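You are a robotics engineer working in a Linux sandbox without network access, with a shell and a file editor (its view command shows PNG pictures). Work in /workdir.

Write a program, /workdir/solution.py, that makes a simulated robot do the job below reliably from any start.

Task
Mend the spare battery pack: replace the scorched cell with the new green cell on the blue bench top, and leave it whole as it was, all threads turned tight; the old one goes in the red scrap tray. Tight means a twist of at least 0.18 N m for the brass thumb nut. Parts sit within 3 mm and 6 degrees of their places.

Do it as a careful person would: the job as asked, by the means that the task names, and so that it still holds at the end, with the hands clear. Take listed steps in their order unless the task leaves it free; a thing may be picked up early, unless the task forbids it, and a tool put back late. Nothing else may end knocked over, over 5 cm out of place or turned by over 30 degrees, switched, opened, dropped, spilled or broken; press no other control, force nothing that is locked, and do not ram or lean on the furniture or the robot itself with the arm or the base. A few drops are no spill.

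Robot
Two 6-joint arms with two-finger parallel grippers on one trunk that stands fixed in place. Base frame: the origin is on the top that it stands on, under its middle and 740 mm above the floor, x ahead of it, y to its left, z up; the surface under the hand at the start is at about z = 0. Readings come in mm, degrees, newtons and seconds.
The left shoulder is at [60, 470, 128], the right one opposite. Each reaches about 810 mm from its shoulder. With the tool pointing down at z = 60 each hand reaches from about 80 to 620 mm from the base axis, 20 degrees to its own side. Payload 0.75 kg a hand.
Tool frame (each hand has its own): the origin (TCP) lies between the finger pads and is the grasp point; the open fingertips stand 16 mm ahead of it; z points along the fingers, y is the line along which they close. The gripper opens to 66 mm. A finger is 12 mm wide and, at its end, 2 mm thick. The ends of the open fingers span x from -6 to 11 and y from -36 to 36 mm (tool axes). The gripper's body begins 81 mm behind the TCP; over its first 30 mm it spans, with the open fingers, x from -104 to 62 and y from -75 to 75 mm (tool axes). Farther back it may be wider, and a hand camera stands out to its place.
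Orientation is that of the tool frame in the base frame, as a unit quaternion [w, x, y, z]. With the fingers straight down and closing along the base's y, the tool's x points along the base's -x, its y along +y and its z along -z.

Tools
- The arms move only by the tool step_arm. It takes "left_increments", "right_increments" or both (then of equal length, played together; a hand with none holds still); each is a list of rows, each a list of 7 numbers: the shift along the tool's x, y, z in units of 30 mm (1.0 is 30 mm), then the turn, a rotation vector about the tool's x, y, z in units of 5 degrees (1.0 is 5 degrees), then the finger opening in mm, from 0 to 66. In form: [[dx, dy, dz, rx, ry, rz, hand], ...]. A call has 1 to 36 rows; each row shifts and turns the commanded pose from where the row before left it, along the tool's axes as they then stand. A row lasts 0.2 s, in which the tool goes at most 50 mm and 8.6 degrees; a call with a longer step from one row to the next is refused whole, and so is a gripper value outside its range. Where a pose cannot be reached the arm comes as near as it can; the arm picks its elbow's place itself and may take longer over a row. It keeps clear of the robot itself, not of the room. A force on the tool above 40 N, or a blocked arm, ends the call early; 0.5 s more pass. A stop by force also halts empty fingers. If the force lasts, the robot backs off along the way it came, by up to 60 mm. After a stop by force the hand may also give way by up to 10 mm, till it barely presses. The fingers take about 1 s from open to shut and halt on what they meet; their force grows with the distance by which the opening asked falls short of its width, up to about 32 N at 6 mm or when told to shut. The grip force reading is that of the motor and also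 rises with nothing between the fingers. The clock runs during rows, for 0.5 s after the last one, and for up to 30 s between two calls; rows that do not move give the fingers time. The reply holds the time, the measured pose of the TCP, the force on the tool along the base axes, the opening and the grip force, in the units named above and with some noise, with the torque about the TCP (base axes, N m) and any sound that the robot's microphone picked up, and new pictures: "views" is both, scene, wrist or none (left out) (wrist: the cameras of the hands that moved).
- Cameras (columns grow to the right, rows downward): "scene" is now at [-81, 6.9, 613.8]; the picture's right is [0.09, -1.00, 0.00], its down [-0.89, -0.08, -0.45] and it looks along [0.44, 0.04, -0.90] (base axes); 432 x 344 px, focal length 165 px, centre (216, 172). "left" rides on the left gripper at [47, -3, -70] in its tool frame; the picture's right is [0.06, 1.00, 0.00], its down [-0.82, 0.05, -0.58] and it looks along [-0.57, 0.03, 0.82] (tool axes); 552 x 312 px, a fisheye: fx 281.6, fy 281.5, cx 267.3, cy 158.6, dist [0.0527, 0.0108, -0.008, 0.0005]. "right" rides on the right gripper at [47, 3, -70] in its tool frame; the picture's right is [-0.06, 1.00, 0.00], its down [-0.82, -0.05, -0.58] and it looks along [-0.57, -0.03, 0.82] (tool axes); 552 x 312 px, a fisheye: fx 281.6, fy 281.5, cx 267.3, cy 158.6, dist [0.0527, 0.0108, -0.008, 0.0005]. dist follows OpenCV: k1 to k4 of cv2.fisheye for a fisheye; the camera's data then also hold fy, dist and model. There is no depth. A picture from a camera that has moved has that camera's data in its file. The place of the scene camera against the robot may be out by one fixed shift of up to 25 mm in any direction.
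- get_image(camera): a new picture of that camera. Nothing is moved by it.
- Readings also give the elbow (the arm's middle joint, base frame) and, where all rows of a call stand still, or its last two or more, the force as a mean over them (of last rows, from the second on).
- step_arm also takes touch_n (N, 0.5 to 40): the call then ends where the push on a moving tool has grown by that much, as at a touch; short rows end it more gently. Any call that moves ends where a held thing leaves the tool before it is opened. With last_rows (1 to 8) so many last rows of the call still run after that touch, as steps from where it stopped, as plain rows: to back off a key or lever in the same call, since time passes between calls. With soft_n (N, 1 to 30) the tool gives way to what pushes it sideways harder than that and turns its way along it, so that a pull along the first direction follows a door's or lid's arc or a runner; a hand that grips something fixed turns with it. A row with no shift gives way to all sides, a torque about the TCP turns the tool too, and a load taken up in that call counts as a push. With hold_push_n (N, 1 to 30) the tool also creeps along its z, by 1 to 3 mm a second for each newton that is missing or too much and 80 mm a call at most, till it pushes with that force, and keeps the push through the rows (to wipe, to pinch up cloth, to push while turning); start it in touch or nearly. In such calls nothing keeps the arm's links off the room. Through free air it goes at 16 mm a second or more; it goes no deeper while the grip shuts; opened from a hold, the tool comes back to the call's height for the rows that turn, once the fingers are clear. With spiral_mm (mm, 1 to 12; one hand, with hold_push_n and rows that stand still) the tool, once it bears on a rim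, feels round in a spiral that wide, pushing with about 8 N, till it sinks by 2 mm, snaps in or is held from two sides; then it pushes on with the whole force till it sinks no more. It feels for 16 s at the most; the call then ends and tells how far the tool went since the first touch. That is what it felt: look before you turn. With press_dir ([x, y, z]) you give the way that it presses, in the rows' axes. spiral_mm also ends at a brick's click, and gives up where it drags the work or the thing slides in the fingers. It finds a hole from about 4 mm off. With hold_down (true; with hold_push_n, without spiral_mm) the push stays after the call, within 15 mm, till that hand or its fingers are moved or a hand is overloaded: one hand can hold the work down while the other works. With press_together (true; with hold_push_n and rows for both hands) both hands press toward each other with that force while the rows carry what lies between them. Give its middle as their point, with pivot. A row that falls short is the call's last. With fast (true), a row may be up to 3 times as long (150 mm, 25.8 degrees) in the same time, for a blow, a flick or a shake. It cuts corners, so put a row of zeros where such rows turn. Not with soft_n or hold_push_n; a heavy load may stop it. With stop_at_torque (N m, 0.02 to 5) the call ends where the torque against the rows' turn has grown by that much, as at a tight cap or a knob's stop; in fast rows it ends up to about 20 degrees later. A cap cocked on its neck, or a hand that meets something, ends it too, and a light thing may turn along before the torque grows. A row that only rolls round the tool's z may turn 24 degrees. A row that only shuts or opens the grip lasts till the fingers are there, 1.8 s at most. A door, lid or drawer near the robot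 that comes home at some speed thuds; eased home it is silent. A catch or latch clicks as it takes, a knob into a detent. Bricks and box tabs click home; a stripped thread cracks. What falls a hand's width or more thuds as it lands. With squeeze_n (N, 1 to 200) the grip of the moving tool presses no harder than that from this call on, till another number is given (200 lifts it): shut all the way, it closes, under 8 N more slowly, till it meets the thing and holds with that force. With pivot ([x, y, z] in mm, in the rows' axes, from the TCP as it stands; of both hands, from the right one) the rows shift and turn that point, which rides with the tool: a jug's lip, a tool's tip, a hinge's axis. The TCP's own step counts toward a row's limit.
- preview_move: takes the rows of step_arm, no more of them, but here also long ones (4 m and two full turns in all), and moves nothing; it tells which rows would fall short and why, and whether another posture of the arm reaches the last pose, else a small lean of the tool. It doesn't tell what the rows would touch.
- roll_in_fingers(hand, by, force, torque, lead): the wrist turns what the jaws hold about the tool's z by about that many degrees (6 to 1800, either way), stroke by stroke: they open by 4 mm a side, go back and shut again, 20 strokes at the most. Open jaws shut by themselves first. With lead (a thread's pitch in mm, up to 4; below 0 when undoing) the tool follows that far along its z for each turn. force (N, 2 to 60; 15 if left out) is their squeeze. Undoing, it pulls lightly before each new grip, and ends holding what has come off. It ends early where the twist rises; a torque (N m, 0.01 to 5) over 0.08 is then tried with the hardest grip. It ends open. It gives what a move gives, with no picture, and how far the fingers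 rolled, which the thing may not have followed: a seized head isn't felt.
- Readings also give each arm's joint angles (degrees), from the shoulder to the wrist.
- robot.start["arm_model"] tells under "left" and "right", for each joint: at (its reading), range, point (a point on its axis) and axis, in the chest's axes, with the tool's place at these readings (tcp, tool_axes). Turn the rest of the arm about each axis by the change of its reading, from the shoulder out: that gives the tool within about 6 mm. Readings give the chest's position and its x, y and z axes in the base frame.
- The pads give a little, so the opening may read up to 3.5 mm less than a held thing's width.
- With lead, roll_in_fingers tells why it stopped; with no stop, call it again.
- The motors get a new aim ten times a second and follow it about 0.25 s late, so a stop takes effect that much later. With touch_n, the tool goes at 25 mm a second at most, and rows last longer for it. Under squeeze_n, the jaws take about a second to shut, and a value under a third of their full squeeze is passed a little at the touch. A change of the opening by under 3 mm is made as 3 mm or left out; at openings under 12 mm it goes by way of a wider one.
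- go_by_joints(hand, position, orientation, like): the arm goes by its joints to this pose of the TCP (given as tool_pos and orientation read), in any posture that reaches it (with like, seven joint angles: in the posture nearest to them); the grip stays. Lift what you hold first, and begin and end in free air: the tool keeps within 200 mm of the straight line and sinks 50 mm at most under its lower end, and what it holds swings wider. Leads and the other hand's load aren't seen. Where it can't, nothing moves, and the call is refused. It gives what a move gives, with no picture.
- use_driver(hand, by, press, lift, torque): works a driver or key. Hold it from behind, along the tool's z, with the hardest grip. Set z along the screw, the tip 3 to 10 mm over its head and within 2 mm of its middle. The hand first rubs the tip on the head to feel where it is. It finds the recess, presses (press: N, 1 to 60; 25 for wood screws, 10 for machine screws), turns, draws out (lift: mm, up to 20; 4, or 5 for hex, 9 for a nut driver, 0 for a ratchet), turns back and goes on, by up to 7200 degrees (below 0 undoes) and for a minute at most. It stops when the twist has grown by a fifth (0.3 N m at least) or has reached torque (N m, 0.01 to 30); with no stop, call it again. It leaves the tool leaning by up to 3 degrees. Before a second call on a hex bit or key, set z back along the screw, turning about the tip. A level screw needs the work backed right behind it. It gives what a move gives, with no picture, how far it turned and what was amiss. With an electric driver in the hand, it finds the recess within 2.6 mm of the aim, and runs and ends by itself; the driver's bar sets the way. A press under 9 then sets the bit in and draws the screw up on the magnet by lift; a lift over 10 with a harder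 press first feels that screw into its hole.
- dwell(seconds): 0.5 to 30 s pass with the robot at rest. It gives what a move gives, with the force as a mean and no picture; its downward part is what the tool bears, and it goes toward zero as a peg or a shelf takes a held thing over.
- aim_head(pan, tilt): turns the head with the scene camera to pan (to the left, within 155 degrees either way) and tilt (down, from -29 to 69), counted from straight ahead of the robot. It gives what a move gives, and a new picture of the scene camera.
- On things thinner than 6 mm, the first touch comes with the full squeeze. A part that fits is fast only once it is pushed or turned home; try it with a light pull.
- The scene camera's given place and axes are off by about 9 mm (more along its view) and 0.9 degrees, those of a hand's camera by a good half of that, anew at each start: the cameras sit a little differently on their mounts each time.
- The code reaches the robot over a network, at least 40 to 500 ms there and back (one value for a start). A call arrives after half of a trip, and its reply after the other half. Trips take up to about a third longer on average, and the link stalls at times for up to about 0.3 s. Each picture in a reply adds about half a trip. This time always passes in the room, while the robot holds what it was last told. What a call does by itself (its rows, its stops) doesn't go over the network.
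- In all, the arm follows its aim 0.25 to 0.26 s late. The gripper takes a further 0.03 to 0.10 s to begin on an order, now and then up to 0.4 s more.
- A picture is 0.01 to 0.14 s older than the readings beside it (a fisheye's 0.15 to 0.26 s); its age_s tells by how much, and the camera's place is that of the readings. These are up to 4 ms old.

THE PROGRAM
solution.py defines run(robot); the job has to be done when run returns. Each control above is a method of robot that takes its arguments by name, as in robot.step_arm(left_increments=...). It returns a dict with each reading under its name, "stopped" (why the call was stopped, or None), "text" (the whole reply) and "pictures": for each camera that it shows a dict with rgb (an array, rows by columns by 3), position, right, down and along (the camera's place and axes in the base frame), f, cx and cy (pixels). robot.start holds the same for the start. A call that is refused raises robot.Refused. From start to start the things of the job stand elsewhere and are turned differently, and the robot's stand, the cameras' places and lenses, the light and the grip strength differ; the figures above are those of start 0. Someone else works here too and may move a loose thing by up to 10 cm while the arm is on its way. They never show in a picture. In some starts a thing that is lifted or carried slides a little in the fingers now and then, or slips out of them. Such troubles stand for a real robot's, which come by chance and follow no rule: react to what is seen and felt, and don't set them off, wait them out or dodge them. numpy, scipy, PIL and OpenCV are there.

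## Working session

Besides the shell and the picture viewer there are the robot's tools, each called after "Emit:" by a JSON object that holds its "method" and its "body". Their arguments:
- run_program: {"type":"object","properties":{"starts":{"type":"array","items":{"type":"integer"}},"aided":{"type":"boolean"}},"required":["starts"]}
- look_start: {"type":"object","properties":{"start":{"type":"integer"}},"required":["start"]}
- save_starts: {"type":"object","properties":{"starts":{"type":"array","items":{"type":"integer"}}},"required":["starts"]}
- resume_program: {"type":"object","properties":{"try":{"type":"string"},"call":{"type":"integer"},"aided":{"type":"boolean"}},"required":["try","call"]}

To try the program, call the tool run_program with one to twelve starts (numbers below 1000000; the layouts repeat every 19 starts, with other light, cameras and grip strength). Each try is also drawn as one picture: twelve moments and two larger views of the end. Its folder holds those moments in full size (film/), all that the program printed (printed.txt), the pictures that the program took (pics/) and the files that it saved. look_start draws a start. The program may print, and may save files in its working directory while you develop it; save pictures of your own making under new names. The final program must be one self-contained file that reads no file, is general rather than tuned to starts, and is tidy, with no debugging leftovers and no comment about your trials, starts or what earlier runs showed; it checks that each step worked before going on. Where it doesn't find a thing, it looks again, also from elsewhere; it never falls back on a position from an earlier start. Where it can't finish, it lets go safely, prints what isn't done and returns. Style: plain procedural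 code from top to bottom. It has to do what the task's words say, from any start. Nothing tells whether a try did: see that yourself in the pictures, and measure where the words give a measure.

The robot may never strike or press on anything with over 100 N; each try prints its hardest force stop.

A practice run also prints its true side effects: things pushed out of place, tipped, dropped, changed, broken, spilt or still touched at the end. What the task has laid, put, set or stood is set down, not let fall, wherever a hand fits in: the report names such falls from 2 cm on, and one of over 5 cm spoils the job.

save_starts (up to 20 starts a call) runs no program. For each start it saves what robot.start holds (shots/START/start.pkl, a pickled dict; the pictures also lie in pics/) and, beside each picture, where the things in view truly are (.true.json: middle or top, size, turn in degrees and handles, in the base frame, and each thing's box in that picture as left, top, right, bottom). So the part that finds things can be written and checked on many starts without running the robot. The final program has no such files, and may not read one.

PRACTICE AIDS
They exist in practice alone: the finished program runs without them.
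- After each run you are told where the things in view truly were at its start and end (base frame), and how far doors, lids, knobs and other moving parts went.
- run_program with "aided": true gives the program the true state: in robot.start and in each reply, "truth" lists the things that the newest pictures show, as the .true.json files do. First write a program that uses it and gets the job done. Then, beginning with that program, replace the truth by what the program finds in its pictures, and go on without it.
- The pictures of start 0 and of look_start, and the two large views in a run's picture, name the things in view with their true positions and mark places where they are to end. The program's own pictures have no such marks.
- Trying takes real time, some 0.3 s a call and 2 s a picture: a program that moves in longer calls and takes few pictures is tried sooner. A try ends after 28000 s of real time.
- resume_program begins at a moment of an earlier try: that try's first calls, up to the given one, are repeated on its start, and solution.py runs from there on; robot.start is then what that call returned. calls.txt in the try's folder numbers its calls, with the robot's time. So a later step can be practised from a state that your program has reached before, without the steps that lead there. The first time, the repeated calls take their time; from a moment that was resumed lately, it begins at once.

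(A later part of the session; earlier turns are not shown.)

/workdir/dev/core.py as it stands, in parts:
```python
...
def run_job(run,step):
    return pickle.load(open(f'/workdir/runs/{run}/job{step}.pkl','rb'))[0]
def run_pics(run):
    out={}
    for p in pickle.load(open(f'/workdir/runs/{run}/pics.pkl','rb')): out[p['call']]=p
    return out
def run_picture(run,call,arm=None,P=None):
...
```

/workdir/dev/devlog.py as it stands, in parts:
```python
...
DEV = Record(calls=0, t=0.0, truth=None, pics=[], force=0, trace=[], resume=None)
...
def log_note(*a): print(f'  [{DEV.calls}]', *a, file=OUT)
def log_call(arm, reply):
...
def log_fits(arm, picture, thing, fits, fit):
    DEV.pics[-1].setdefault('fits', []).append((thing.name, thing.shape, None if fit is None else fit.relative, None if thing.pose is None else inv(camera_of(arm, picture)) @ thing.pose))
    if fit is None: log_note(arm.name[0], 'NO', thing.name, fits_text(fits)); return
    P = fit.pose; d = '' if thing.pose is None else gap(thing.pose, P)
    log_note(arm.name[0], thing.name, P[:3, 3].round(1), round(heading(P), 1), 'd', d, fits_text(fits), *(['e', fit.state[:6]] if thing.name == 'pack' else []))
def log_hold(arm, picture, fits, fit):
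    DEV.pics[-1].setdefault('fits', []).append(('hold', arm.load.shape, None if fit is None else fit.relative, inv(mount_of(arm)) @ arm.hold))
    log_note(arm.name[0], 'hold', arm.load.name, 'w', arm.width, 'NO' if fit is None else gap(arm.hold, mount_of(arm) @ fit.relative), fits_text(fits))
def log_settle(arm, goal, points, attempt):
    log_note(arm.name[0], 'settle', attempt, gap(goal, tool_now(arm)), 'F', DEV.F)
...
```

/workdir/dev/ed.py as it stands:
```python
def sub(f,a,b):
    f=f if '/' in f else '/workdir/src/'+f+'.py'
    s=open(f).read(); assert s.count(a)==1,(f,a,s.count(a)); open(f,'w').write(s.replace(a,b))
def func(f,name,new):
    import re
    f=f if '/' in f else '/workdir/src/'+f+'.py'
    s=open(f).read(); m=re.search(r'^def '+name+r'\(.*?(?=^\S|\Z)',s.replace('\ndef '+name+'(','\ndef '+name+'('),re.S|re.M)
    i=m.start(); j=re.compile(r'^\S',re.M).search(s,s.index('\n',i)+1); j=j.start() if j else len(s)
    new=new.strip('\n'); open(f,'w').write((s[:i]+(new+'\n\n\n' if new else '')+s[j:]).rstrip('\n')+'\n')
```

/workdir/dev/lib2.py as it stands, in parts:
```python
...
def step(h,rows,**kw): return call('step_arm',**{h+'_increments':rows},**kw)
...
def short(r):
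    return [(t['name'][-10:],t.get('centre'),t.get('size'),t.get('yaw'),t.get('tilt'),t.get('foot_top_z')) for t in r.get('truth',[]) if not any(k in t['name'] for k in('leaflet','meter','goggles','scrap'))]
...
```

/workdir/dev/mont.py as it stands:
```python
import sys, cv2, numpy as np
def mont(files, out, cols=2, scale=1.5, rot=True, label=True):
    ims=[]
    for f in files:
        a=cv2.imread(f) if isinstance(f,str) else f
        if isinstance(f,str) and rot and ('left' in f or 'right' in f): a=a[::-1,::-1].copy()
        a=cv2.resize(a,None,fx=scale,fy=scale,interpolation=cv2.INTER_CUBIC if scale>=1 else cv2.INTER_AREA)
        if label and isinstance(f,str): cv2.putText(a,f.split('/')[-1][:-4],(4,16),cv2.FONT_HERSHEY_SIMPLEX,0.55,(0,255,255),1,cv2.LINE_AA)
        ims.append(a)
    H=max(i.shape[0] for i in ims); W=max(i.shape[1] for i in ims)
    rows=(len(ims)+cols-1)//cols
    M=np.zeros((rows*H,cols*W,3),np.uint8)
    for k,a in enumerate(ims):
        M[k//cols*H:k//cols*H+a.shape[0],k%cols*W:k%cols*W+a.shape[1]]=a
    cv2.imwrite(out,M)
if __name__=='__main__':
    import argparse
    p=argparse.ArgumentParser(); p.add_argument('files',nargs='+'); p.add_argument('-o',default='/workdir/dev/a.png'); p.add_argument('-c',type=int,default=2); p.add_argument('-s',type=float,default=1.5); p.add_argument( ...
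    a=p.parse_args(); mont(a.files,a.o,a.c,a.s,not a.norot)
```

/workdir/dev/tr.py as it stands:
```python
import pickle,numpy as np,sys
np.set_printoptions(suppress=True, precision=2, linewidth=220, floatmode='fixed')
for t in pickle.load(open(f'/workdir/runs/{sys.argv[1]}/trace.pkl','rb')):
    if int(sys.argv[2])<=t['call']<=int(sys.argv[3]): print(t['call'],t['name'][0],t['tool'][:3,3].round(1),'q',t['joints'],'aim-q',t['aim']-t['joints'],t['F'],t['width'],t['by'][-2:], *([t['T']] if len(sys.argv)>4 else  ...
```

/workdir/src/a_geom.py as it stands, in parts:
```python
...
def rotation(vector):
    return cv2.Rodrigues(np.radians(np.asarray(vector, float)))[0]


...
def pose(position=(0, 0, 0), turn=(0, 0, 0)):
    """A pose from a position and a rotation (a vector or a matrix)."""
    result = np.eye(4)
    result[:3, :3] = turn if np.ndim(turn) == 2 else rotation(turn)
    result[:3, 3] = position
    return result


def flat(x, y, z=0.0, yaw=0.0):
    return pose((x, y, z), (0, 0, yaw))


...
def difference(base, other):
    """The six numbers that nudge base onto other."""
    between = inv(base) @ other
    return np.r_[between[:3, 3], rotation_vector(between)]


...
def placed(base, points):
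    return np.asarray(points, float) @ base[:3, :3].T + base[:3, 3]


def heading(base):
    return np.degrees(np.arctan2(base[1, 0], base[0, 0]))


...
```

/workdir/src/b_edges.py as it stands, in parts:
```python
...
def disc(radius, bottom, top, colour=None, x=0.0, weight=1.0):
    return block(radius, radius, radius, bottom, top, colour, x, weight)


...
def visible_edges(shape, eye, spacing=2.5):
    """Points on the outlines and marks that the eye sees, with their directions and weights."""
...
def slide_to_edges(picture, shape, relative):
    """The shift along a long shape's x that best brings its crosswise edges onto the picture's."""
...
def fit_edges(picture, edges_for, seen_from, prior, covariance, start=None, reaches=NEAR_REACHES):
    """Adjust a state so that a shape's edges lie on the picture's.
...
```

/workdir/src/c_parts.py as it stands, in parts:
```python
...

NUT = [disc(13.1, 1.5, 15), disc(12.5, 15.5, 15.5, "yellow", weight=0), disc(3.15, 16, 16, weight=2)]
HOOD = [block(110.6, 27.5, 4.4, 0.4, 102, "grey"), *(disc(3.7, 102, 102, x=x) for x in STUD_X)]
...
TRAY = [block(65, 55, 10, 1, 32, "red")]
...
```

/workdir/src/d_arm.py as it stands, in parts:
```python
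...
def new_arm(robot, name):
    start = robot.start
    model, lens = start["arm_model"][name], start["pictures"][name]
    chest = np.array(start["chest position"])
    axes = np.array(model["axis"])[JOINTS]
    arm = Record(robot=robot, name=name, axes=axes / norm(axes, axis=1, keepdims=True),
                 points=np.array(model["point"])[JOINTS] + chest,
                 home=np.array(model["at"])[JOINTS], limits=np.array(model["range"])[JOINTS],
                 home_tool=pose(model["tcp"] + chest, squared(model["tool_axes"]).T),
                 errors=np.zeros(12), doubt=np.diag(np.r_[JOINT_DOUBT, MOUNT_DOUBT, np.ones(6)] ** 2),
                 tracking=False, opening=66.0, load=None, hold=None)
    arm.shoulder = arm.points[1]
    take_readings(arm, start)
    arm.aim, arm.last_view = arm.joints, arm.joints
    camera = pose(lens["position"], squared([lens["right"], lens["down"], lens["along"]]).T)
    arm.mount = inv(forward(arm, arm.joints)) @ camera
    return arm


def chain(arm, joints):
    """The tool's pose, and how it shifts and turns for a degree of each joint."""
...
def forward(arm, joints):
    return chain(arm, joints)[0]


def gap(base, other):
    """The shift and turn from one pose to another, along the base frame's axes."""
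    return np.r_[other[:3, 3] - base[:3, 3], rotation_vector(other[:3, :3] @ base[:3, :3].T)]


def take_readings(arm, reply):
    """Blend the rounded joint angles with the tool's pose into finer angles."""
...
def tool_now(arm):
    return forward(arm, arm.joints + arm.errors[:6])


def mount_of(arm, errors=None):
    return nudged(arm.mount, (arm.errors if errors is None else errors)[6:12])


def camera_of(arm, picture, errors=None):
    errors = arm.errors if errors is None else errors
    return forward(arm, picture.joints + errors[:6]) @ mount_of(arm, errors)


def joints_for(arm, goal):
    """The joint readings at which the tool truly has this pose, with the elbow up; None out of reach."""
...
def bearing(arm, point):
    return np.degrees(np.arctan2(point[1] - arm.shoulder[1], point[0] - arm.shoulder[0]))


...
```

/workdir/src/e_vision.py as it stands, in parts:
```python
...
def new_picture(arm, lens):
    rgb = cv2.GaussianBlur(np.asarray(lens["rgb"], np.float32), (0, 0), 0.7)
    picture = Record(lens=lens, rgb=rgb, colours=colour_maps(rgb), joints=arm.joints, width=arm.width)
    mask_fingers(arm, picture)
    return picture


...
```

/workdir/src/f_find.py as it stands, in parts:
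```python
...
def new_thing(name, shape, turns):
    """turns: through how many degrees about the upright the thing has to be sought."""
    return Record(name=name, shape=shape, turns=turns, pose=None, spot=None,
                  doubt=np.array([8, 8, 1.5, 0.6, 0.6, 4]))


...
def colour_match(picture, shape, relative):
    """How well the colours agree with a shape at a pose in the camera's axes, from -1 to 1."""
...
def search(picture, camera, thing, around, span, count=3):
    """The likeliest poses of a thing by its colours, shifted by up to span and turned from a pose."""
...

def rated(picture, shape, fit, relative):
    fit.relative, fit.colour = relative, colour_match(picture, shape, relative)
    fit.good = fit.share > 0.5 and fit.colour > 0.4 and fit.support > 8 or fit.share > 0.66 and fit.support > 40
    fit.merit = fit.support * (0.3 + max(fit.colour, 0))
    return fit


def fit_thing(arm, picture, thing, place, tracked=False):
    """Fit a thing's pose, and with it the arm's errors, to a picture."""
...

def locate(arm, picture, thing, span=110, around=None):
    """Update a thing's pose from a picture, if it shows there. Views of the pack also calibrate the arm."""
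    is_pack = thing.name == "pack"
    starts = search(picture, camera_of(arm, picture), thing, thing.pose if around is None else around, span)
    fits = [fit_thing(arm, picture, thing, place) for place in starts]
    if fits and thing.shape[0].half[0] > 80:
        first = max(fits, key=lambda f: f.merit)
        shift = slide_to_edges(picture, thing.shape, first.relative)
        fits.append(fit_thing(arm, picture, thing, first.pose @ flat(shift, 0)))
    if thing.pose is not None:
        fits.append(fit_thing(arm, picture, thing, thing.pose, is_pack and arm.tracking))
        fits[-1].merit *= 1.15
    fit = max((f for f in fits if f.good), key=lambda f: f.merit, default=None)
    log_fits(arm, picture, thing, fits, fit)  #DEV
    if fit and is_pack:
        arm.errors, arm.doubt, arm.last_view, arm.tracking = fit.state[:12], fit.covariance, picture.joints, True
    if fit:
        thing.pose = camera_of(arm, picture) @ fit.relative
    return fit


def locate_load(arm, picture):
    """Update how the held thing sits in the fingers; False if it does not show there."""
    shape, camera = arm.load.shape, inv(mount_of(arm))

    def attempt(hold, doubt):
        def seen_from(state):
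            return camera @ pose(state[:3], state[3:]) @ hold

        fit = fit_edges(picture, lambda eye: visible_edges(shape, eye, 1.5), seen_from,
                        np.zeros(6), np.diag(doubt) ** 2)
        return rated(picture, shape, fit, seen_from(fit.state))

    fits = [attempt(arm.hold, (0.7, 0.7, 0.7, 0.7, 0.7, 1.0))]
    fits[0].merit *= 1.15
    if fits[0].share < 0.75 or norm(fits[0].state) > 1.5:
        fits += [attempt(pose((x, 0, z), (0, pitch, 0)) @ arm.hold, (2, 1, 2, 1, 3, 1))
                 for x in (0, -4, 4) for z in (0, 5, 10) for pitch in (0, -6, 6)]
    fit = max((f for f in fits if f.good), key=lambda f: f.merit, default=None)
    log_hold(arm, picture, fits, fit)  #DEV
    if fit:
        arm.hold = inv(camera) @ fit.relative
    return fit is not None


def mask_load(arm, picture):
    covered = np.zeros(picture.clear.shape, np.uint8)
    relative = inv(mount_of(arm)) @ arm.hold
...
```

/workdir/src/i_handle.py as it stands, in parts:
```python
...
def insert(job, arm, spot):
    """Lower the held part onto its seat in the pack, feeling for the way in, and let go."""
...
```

View /workdir/dev/a.png

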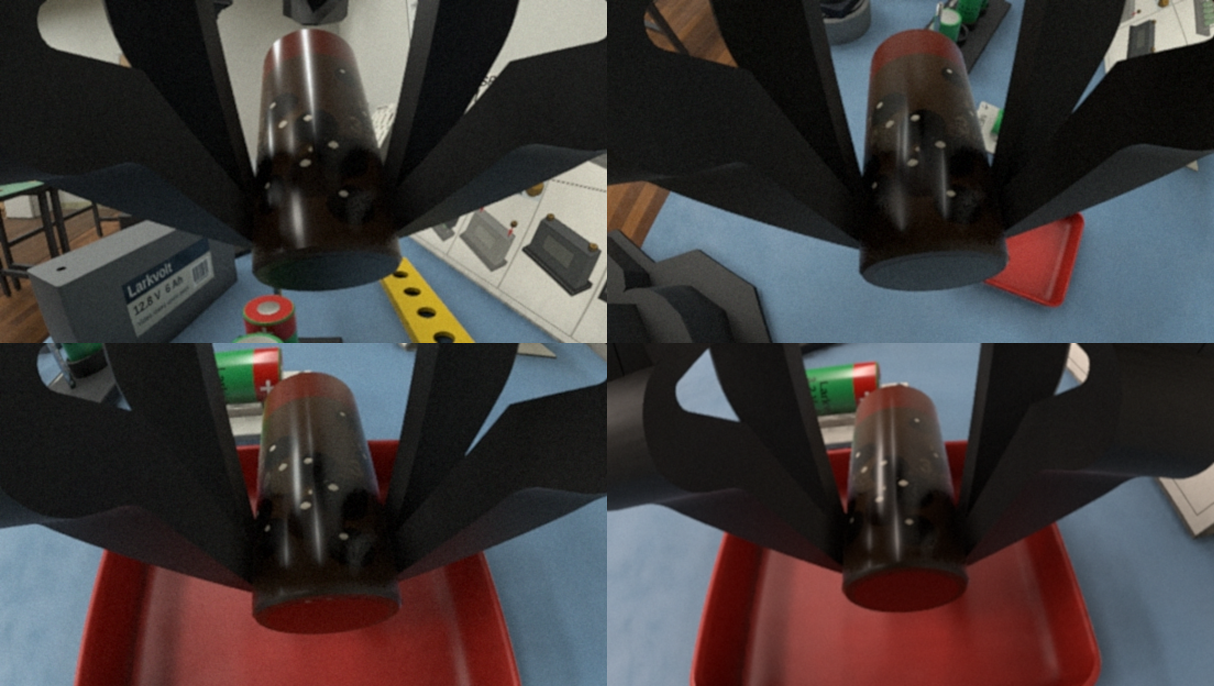

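```bash
cd /workdir && grep -n "STOP\|TEXT" runs/020_start*/log.txt | sed 's/  */ /g' | cut -c1-260 | head -20; python3 dev/tr.py 020_start9 183 192 | cut -c1-170; cat > dev/t34.py <<'E'
exec(open('/workdir/dev/core.py').read())
for d in sorted(glob.glob('/workdir/runs/020_start*')):
    run=d.split('/')[-1]; P=run_pics(run); job=run_job(run,1); end=pickle.load(open(d+'/job1.pkl','rb'))[1]
    tr=None
    for p in P.values():
        for t in p['truth'] or []:
            if t['name']=='red scrap tray' and tr is None: tr=t
    out=[]
    for c in P:
        if c<=end and P[c]['name']=='right':
            P[c]['errors']=job.right.errors.copy(); arm,pic=run_picture(run,c,arm=job.right,P=P)
            tray=new_thing('tray',TRAY,180); f=locate(arm,pic,tray,420,flat(250,-250))
            if f: out.append('%d:%.2f/%.2f/%d (%.0f %.0f %.0f)'%(c,f.share,f.colour,f.support,*(tray.pose[:2,3]-tr['centre'][:2]),(heading(tray.pose)-tr['yaw'])%180-90))
    print(run,tr['centre'],' '.join(out))
E
python3 dev/t34.py
```

```text
runs/020_start0/log.txt:113: [349] STOPPED the new cell cannot be gripped
runs/020_start1/log.txt:122: [369] STOPPED the new cell cannot be gripped
runs/020_start10/log.txt:105: [303] STOP right stopped (right hand): the force on the tool passed its limit at 54 N (the readings are from after the stop); t [0.1, 0.6, 4.7]
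runs/020_start10/log.txt:120: [353] STOPPED the new cell cannot be gripped
runs/020_start11/log.txt:128: [395] STOPPED the new cell cannot be gripped
runs/020_start12/log.txt:119: [419] STOPPED the scrap tray cannot be found
runs/020_start2/log.txt:97: [293] STOPPED the right arm cannot reach [351. 25. 188.]
runs/020_start3/log.txt:57: [171] STOPPED the hand does not get round the nut
runs/020_start5/log.txt:139: [413] STOPPED the new cell cannot be gripped
runs/020_start6/log.txt:95: [287] STOPPED the right hand does not get hold of the old cell
runs/020_start7/log.txt:113: [358] STOPPED the new cell cannot be gripped
runs/020_start8/log.txt:128: [367] STOPPED the new cell cannot be gripped
runs/020_start9/log.txt:49: [185] TEXT left hand out of reach, approached as far as the arm can: row 8 (row 8: the arm would meet the robot's body; short by 3.0 mm and 1.0 degrees)
runs/020_start9/log.txt:50: [186] TEXT left hand out of reach, approached as far as the arm can: row 1 (row 1: the arm would meet the robot's body; short by 21.0 mm and 0.0 degrees)
runs/020_start9/log.txt:52: [188] STOP left stopped (left hand): the force on the tool passed its limit at 48 N (the readings are from after the stop) (ha [4.5, 18.6, 0.7]
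runs/020_start9/log.txt:54: [189] TEXT heard: thud
runs/020_start9/log.txt:111: [318] STOPPED the right hand does not get hold of the old cell
183 l [124.00  59.10 154.90] q [79.89 12.70 86.96  1.39 83.98 -0.11] aim-q [-0.05 -1.40 -0.98  0.01  0.29 -0.03] [-0.2, -0.5, -3.5] 24.4 ['check_load', 'look']
184 l [124.00  59.20 171.40] q [79.89 12.33 84.29  1.38 87.22 -0.01] aim-q [-0.06 -1.58 -1.31  0.01  0.60 -0.13] [0.6, -0.5, -2.1] 24.4 ['shift', 'drive']
185 l [-30.00 136.60 175.30] q [103.97   0.41  99.30   1.19  86.29  -6.01] aim-q [ 10.73   8.77 -11.21   0.08   3.25  -4.44] [5.3, 15.2, -0.3] 24.4 ['travel', 'drive']
186 l [-30.10 136.30 175.30] q [103.98   0.47  99.23   1.20  86.32  -6.01] aim-q [ 10.73  16.04   3.17   0.05 -18.41  -4.34] [4.8, 12.1, 2.1] 24.4 ['travel', 'drive']
187 l [-30.10 136.20 175.30] q [103.97   0.48  99.22   1.20  86.31  -5.98] aim-q [ 10.74  16.03   3.18   0.04 -18.40  -4.37] [4.5, 12.3, 3.1] 24.4 ['check_load', 'look']
188 l [-32.80 132.00 171.70] q [104.32   0.42  99.92   0.99  84.03  -4.60] aim-q [0.00 0.00 0.00 0.00 0.00 0.00] [4.5, 18.6, 0.7] 24.4 ['set_down', 'glide']
189 l [-32.10 134.20 172.20] q [104.32   0.04 100.30   0.99  84.13  -4.50] aim-q [ 0.00  0.39 -0.38  0.00 -0.10 -0.10] [0.7, 5.1, 3.5] 42.2 ['release', 'set_opening']
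190 l [-32.30 130.80 230.40] q [104.19  -0.01  89.19   1.00  95.74  -5.32] aim-q [ 0.13 -0.54 -0.78 -0.00  0.77  0.61] [0.6, 2.7, -4.4] 42.2 ['shift', 'drive']
191 l [-32.40 130.10 232.00] q [104.19  -0.03  88.91   0.99  95.82  -5.32] aim-q [ 0.13 -0.52 -0.49  0.01  0.69  0.61] [-0.1, 0.6, -2.5] 42.2 ['park', 'look']
192 l [-25.30 161.40 266.50] q [104.89  -7.89  91.19   0.28  98.16  -0.40] aim-q [ 0.75 -0.71  0.09 -0.45  1.18  1.46] [-1.1, -4.3, 0.5] 42.2 ['travel', 'drive']
020_start0 [340.0, -205.0, 16.0] 22:0.62/0.81/64 (-1 5 1) 24:0.60/0.69/70 (1 5 1) 28:0.80/0.95/62 (6 -9 -90) 30:0.87/0.91/53 (11 -10 -90) 32:0.77/1.00/40 (4 2 0)
020_start1 [340.0, -205.0, 16.0] 22:0.72/0.86/105 (6 0 -0) 24:0.74/0.95/106 (4 -2 -1) 28:0.95/0.85/50 (8 -15 90) 32:0.94/1.00/40 (26 -14 89)
020_start10 [190.0, -255.0, 16.0] 22:0.75/0.86/40 (-4 1 1) 24:0.92/0.71/111 (-4 -1 -2) 26:0.90/0.71/103 (-3 -1 -2) 30:0.55/0.49/14 (48 85 -75) 36:0.53/0.48/10 (36 77 -88)
020_start11 [340.0, -205.0, 16.0] 22:0.68/0.82/86 (-2 5 1) 24:0.56/0.86/65 (-3 5 0) 28:0.95/0.97/71 (8 -10 -89) 32:0.90/0.99/39 (-3 3 0)
020_start12 [140.0, -205.0, 16.0] 26:0.70/0.44/100 (-4 -2 -1) 30:0.93/0.83/35 (-16 -24 -89) 36:0.91/0.98/51 (3 2 -1) 42:0.96/0.93/51 (-1 -3 -1)
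020_start2 [375.0, 38.0, 16.0] 22:0.84/0.91/85 (9 9 90) 24:0.88/0.77/153 (4 9 0) 28:0.87/0.86/75 (16 -6 -90) 30:0.91/0.84/182 (6 0 -0) 34:0.84/0.72/66 (4 -0 0)
020_start3 [240.0, -205.0, 16.0] 22:0.68/0.34/42 (4 -3 -0) 24:0.72/0.51/107 (6 -0 0) 26:0.78/0.40/61 (6 -2 -0) 32:0.83/1.00/14 (25 -19 -80) 36:0.82/1.00/27 (8 -5 -1)
020_start5 [144.0, -219.0, 16.0] 30:0.89/0.72/49 (-7 -4 89) 36:0.72/0.62/49 (4 -6 -90)
020_start6 [240.0, -205.0, 16.0] 22:0.66/0.80/43 (-1 -5 0) 24:0.72/0.69/106 (2 -1 0) 26:0.77/0.55/66 (2 -1 1) 30:0.99/0.68/19 (-0 -20 -89) 36:0.83/0.90/9 (-41 -30 -45)
020_start7 [190.0, -255.0, 16.0] 22:0.80/0.91/41 (-10 -2 1) 24:0.87/0.06/94 (2 -11 -89) 26:0.90/0.54/112 (-9 5 1)
020_start8 [240.0, -205.0, 16.0] 24:0.89/0.43/131 (4 -6 -0) 26:0.78/0.46/61 (6 -8 -0) 30:0.70/1.00/10 (11 -8 10) 36:0.90/0.88/23 (6 -16 -80)
020_start9 [140.0, -205.0, 16.0] 26:0.68/0.47/84 (-3 0 -0) 30:0.78/1.00/34 (-9 -12 90) 36:0.92/1.00/67 (-10 -14 90)
```

```bash
cd /workdir && cp -r src /tmp/src_020 && cat > src/g_motion.py <<'E'

# ------------------------------------------------------------------ moving

# How far each joint stays behind its aim, in degrees: by its friction, and for each 100 mm of the hand's lever.
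FRICTION = np.array([0.11, 0.089, 0.203, 0.12, 0.26, 0.06])
LEVER_FRICTION = np.array([0, 0.146, 0.096, 0, 0, 0])
LEVER_SAG = np.array([0, 0.221, 0.157, 1.94, 0.535, 0])


class Trouble(Exception):
    """A step could not be done."""


def play(arm, rows, **options):
    reply = arm.robot.step_arm(**{arm.name + "_increments": [[float(v) for v in row] for row in rows]},
                               **options)
    take_readings(arm, reply)
    if arm.stopped:
        arm.aim = arm.joints
    log_call(arm, reply)  #DEV
    return reply


def still(arm, count=1):
    return [[0, 0, 0, 0, 0, 0, arm.opening]] * count


def roll_rows(arm, angle):
    count = int(abs(angle) / 23.5) + 1
    return [[0, 0, 0, 0, 0, angle / count / 5, arm.opening]] * count


def set_opening(arm, opening, **options):
    if opening != arm.opening or options:
        arm.opening = opening
        play(arm, still(arm), **options)


def look(arm):
    return new_picture(arm, play(arm, still(arm), views="wrist")["pictures"][arm.name])


def reach_for(arm, goal):
    joints = joints_for(arm, goal)
    if joints is None:
        raise Trouble(f"the {arm.name} arm cannot reach {np.round(goal[:3, 3])}")
    return joints


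def lead_for(arm, wanted):
    """How far beyond some joint angles to aim so that the joints come to rest on them."""
    tool, slopes = chain(arm, wanted)
    lever = (np.degrees(slopes[:3].T) + np.cross(slopes[3:].T, -160 * tool[:3, 2]))[:, 2] / 100
    sense = np.clip((wanted - arm.joints) / 0.1, -1, 1)
    return LEVER_SAG * lever + (FRICTION + LEVER_FRICTION * abs(lever)) * sense + arm.trim


def hop(arm, wanted):
    """A short move by the joints, which repeats more exactly than rows do."""
    aim = wanted + lead_for(arm, wanted)
    goal = forward(arm, aim)
    x, y, z, w = Rotation.from_matrix(goal[:3, :3]).as_quat().tolist()
    try:
        reply = arm.robot.go_by_joints(hand=arm.name, position=goal[:3, 3].tolist(), orientation=[w, x, y, z],
                                       like=np.insert(aim, 2, 0).tolist())
    except arm.robot.Refused:
        log_note('REFUSED hop')  #DEV
        follow(arm, arm.aim, aim, 8.0)
        return
    take_readings(arm, reply)
    arm.aim = arm.joints if arm.stopped else aim
    log_call(arm, reply)  #DEV


def path_poses(arm, start, end, count):
    """Poses on a line between two postures, bent round the trunk and the shoulder, rolling evenly."""
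    first, last = forward(arm, start)[:3, 3], forward(arm, end)[:3, 3]
    poses = []
    for part in np.linspace(0, 1, count + 1):
        point = first + part * (last - first)
        for centre, room in ((np.zeros(2), 165), (arm.shoulder[:2], 240)):
            room = min(room, norm(first[:2] - centre), norm(last[:2] - centre))
            point[:2] = centre + (point[:2] - centre) * max(1, room / norm(point[:2] - centre))
        between = forward(arm, start + part * (end - start))
        swing = rotation((0, 0, bearing(arm, point) - bearing(arm, between[:3, 3])))
        poses.append(pose(point, swing @ between[:3, :3]))
    return poses


def follow(arm, start, end, pace):
    """Lead the aim to one posture and on to another, by pace mm a row at most."""
    count, steps = 1, None
    while steps is None or norm(steps[1:, :3], axis=1).max() > pace or norm(steps[1:, 3:], axis=1).max() > 8:
        poses = [forward(arm, arm.aim), *path_poses(arm, start, end, count)]
        steps = np.array([difference(a, b) for a, b in zip(poses, poses[1:])])
        count += 1 + count // 8
    rows = [[*step[:3] / 30, *step[3:] / 5, arm.opening] for step in steps]
    arm.aim = end
    for first in range(0, len(rows), 36):
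        play(arm, rows[first:first + 36])
        if arm.stopped:
            break
    if abs(arm.aim - arm.joints).max() > 4:
        arm.aim = arm.joints


def travel(arm, goal, pace=30.0):
    """Go straight to a pose."""
    wanted, arm.trim = reach_for(arm, goal), np.zeros(6)
    for _ in range(2):
        lead = lead_for(arm, wanted)
        follow(arm, arm.joints + lead, wanted + lead, pace)
        if abs(wanted - arm.joints).max() < 3:
            return
    raise Trouble(f"the {arm.name} arm is held up on its way")


def shift(arm, offset, pace=15.0):
    travel(arm, flat(*offset) @ tool_now(arm), pace)


def miss_of(arm, goal, points):
    """How far the farthest of some points that ride with the tool is from its place, across the upright."""
    offsets = placed(tool_now(arm), points) - placed(goal, points)
    return max(norm(offsets[:, :2], axis=1).max(), abs(offsets[:, 2]).max() / 2)


def settle(arm, goal, tolerance, points=((0, 0, 0),)):
    """Bring the tool exactly onto a pose in free air."""
    wanted = reach_for(arm, goal)
    if abs(wanted - arm.joints).max() > 8:
        travel(arm, goal, 20.0)
    for attempt in range(8):
        if miss_of(arm, goal, points) < tolerance * (1 + 0.1 * attempt):
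            break
        hop(arm, wanted)
        arm.trim = np.clip(arm.trim + 0.3 * np.clip(wanted - arm.joints, -0.5, 0.5), -0.4, 0.4)
    log_settle(arm, goal, points, attempt)  #DEV


def glide(arm, goal, step=18.0):
    """Go to a pose in short hops till something is in the way; returns how far the tool stays short."""
    way = goal[:3, 3] - tool_now(arm)[:3, 3]
    direction, count = way / (norm(way) + 1e-9), int(norm(way) / step) + 1
    for left in np.linspace(1, 0, count + 1)[1:]:
        waypoint = flat(*(-left * way)) @ goal
        hop(arm, reach_for(arm, waypoint))
        if gap(tool_now(arm), waypoint)[:3] @ direction > 3.0 or arm.stopped:
            break
    log_settle(arm, goal, ((0, 0, 0),), 'glide')  #DEV
    return gap(tool_now(arm), goal)[:3] @ direction
E
python3 - <<'E'
import sys; sys.path.insert(0,'/workdir/dev')
from ed import *
sub('c_parts','NUT = [disc(13.1, 1.5, 15), disc(12.5, 15.5, 15.5, "yellow", weight=0), disc(3.15, 16, 16, weight=2)]','NUT = [disc(13, 5, 15.35), disc(12.5, 15.5, 15.5, "yellow", weight=0), disc(3.15, 16, 16, weight=2)]')
sub('d_arm','tracking=False, opening=66.0','trim=np.zeros(6), tracking=False, opening=66.0')
func('f_find','rated','''
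def rated(picture, shape, fit, relative):
    fit.relative, fit.colour = relative, colour_match(picture, shape, relative)
    enough = fit.support > min(shape[0].half[0], 30)
    fit.good = enough and fit.share > 0.5 and fit.colour > 0.4 or fit.share > 0.66 and fit.support > 40
    fit.merit = fit.support * (0.7 + max(fit.colour, 0))
    return fit
''')
func('f_find','locate','''
def locate(arm, picture, thing, span=110, around=None):
    """Update a thing's pose from a picture, if it shows there. Views of the pack also calibrate the arm."""
    is_pack, around = thing.name == "pack", thing.pose if around is None else around
    starts = search(picture, camera_of(arm, picture), thing, around, span) if span else []
    fits = [fit_thing(arm, picture, thing, place) for place in starts]
    if fits and thing.turns == 180:
        first = max(fits, key=lambda f: f.merit)
        long = thing.shape[0].half[0] > 80
        variant = flat(slide_to_edges(picture, thing.shape, first.relative), 0) if long else flat(0, 0, 0, 90)
        fits.append(fit_thing(arm, picture, thing, first.pose @ variant))
    if thing.pose is not None:
        fits.append(fit_thing(arm, picture, thing, thing.pose, is_pack and arm.tracking))
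        fits[-1].merit *= 1.15
    fit = max((f for f in fits if f.good), key=lambda f: f.merit, default=None)
    log_fits(arm, picture, thing, fits, fit)  #DEV
    if fit and is_pack:
        arm.errors, arm.doubt, arm.last_view, arm.tracking = fit.state[:12], fit.covariance, picture.joints, True
    if fit:
        thing.pose = camera_of(arm, picture) @ fit.relative
    return fit is not None
''')
func('f_find','locate_load','''
def locate_load(arm, picture):
    """Update how the held thing sits in the fingers: as before, slid down, or swung between the pads."""
    shape, camera = arm.load.shape, inv(mount_of(arm))
    down = np.r_[-tool_now(arm)[2, :3] * (1, 0, 1), 0, 0, 0]

    def seen_from(state):
        return camera @ pose(state[:3], state[3:]) @ arm.hold

    def attempt(doubt, start=None):
        fit = fit_edges(picture, lambda eye: visible_edges(shape, eye, 1.5), seen_from, np.zeros(6), doubt, start)
        return rated(picture, shape, fit, seen_from(fit.state))

    fits = [attempt(0.7 ** 2 * np.eye(6))]
    fits[0].merit *= 1.15
    if fits[0].share < 0.75 or norm(fits[0].state) > 1.2:
        swing = 4.0 if arm.load.turns == 180 else 1.2
        loose = np.diag([1.2, 0.7, 1.2, 0.7, swing, 0.7]) ** 2 + 5 ** 2 * np.outer(down, down)
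        fits += [attempt(loose, slide * down + (0, 0, 0, 0, pitch, 0))
                 for slide in (0, -4, 4, 8) for pitch in (0, -1.5 * swing, 1.5 * swing)]
    fit = max((f for f in fits if f.good), key=lambda f: f.merit, default=None)
    log_hold(arm, picture, fits, fit)  #DEV
    if fit:
        arm.hold = inv(camera) @ fit.relative
    return fit is not None
''')
E
grep -h "l nut\|r nut\|l board\|l spacer\|l hood\|new cell" runs/020_start*/log.txt | sed 's/  */ /g' | grep -v hold | sed -E 's/.*\] [lr] ([a-z ]+) \[.* d (\[[^]]*\] )? ?([0-9.]+\/[-0-9.]+\/[0-9]+).*/\1 \3/' | sort | awk '{k=$1; a[k]=a[k]" "$NF} END{for(k in a) print k,a[k]}'
```

```text
spacer  0.96/0.99/221 0.96/0.99/222 0.97/0.96/226 0.97/0.99/221 0.98/0.99/228 0.98/1.00/228 0.98/1.00/231 0.98/1.00/234 0.98/1.00/238 0.99/0.99/231 0.99/1.00/239
[413]  gripped
[395]  gripped
[367]  gripped
nut  0.50/1.00/8 0.65/1.00/31 0.70/1.00/36 0.71/1.00/35 0.74/1.00/37 0.75/1.00/39 0.75/1.00/39 0.77/1.00/40 0.77/1.00/41 0.77/1.00/41 0.78/1.00/44 0.79/1.00/42 0.79/1.00/44 0.79/1.00/44 0.80/1.00/45 0.80/1.00/45 0.80/1.00/47 0.82/1.00/46 0.82/1.00/46 0.82/1.00/49 0.83/1.00/47 0.84/1.00/49 0.85/1.00/50
new  0.67/0.85/85 0.68/0.85/87 0.68/0.89/83 0.68/0.90/83 0.69/0.88/86 0.69/0.89/84 0.69/0.90/85 0.70/0.87/84 0.71/0.82/96 0.71/0.85/97 0.72/0.84/98 0.72/0.85/98 0.72/0.86/96 0.73/0.77/96 0.73/0.83/100 0.73/0.85/100 0.73/0.85/101 0.73/0.86/101 0.74/0.85/104 0.75/0.82/105 0.75/0.84/108 0.75/0.85/106 0.75/0.85/107 0.75/0.86/106 0.76/0.85/109 0.76/0.86/110 0.76/0.87/107 0.76/0.87/109 0.76/0.87/110 0.77/0.82/109 0.77/0.82/114 0.77/0.87/112 0.78/0.86/115 0.78/0.87/116 0.79/0.77/109 0.79/0.77/119 0.79/0.79/116 0.79/0.82/119 0.79/0.84/121 0.79/0.88/118 0.80/0.79/119 0.80/0.82/118 0.80/0.87/121 0.81/0.87/124 0.82/0.63/129 0.82/0.81/128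 0.82/0.82/128 0.82/0.85/127 0.82/0.86/129 0.83/0.61/131 0.83/0.81/127 0.83/0.82/129 0.83/0.82/133 0.83/0.83/131 0.83/0.85/129 0.84/0.81/131 0.84/0.84/134 0.84/0.85/135 0.85/0.79/131 0.86/0.67/124 0.86/0.72/122 0.87/0.80/146 0.88/0.66/101 0.90/0.84/113
board  0.55/0.45/110 0.87/0.83/163 0.87/0.85/167 0.87/0.93/170 0.89/-0.11/173 0.90/0.73/166 0.90/0.82/172 0.91/0.38/164 0.91/0.80/180 0.91/0.88/178 0.93/0.89/181
[345]  0.25/0.39/4 0.22/0.75/4
[369]  gripped
[301]  0.26/0.34/7 0.34/0.45/12
[353]  gripped
[349]  gripped
hood  0.84/0.87/113 0.95/0.96/136 0.95/0.98/128 0.96/0.94/136 0.97/0.93/134 0.97/0.96/134 0.98/0.93/136 0.98/0.93/138 0.98/0.96/142 0.98/0.99/138 0.98/0.99/139
[358]  gripped
```

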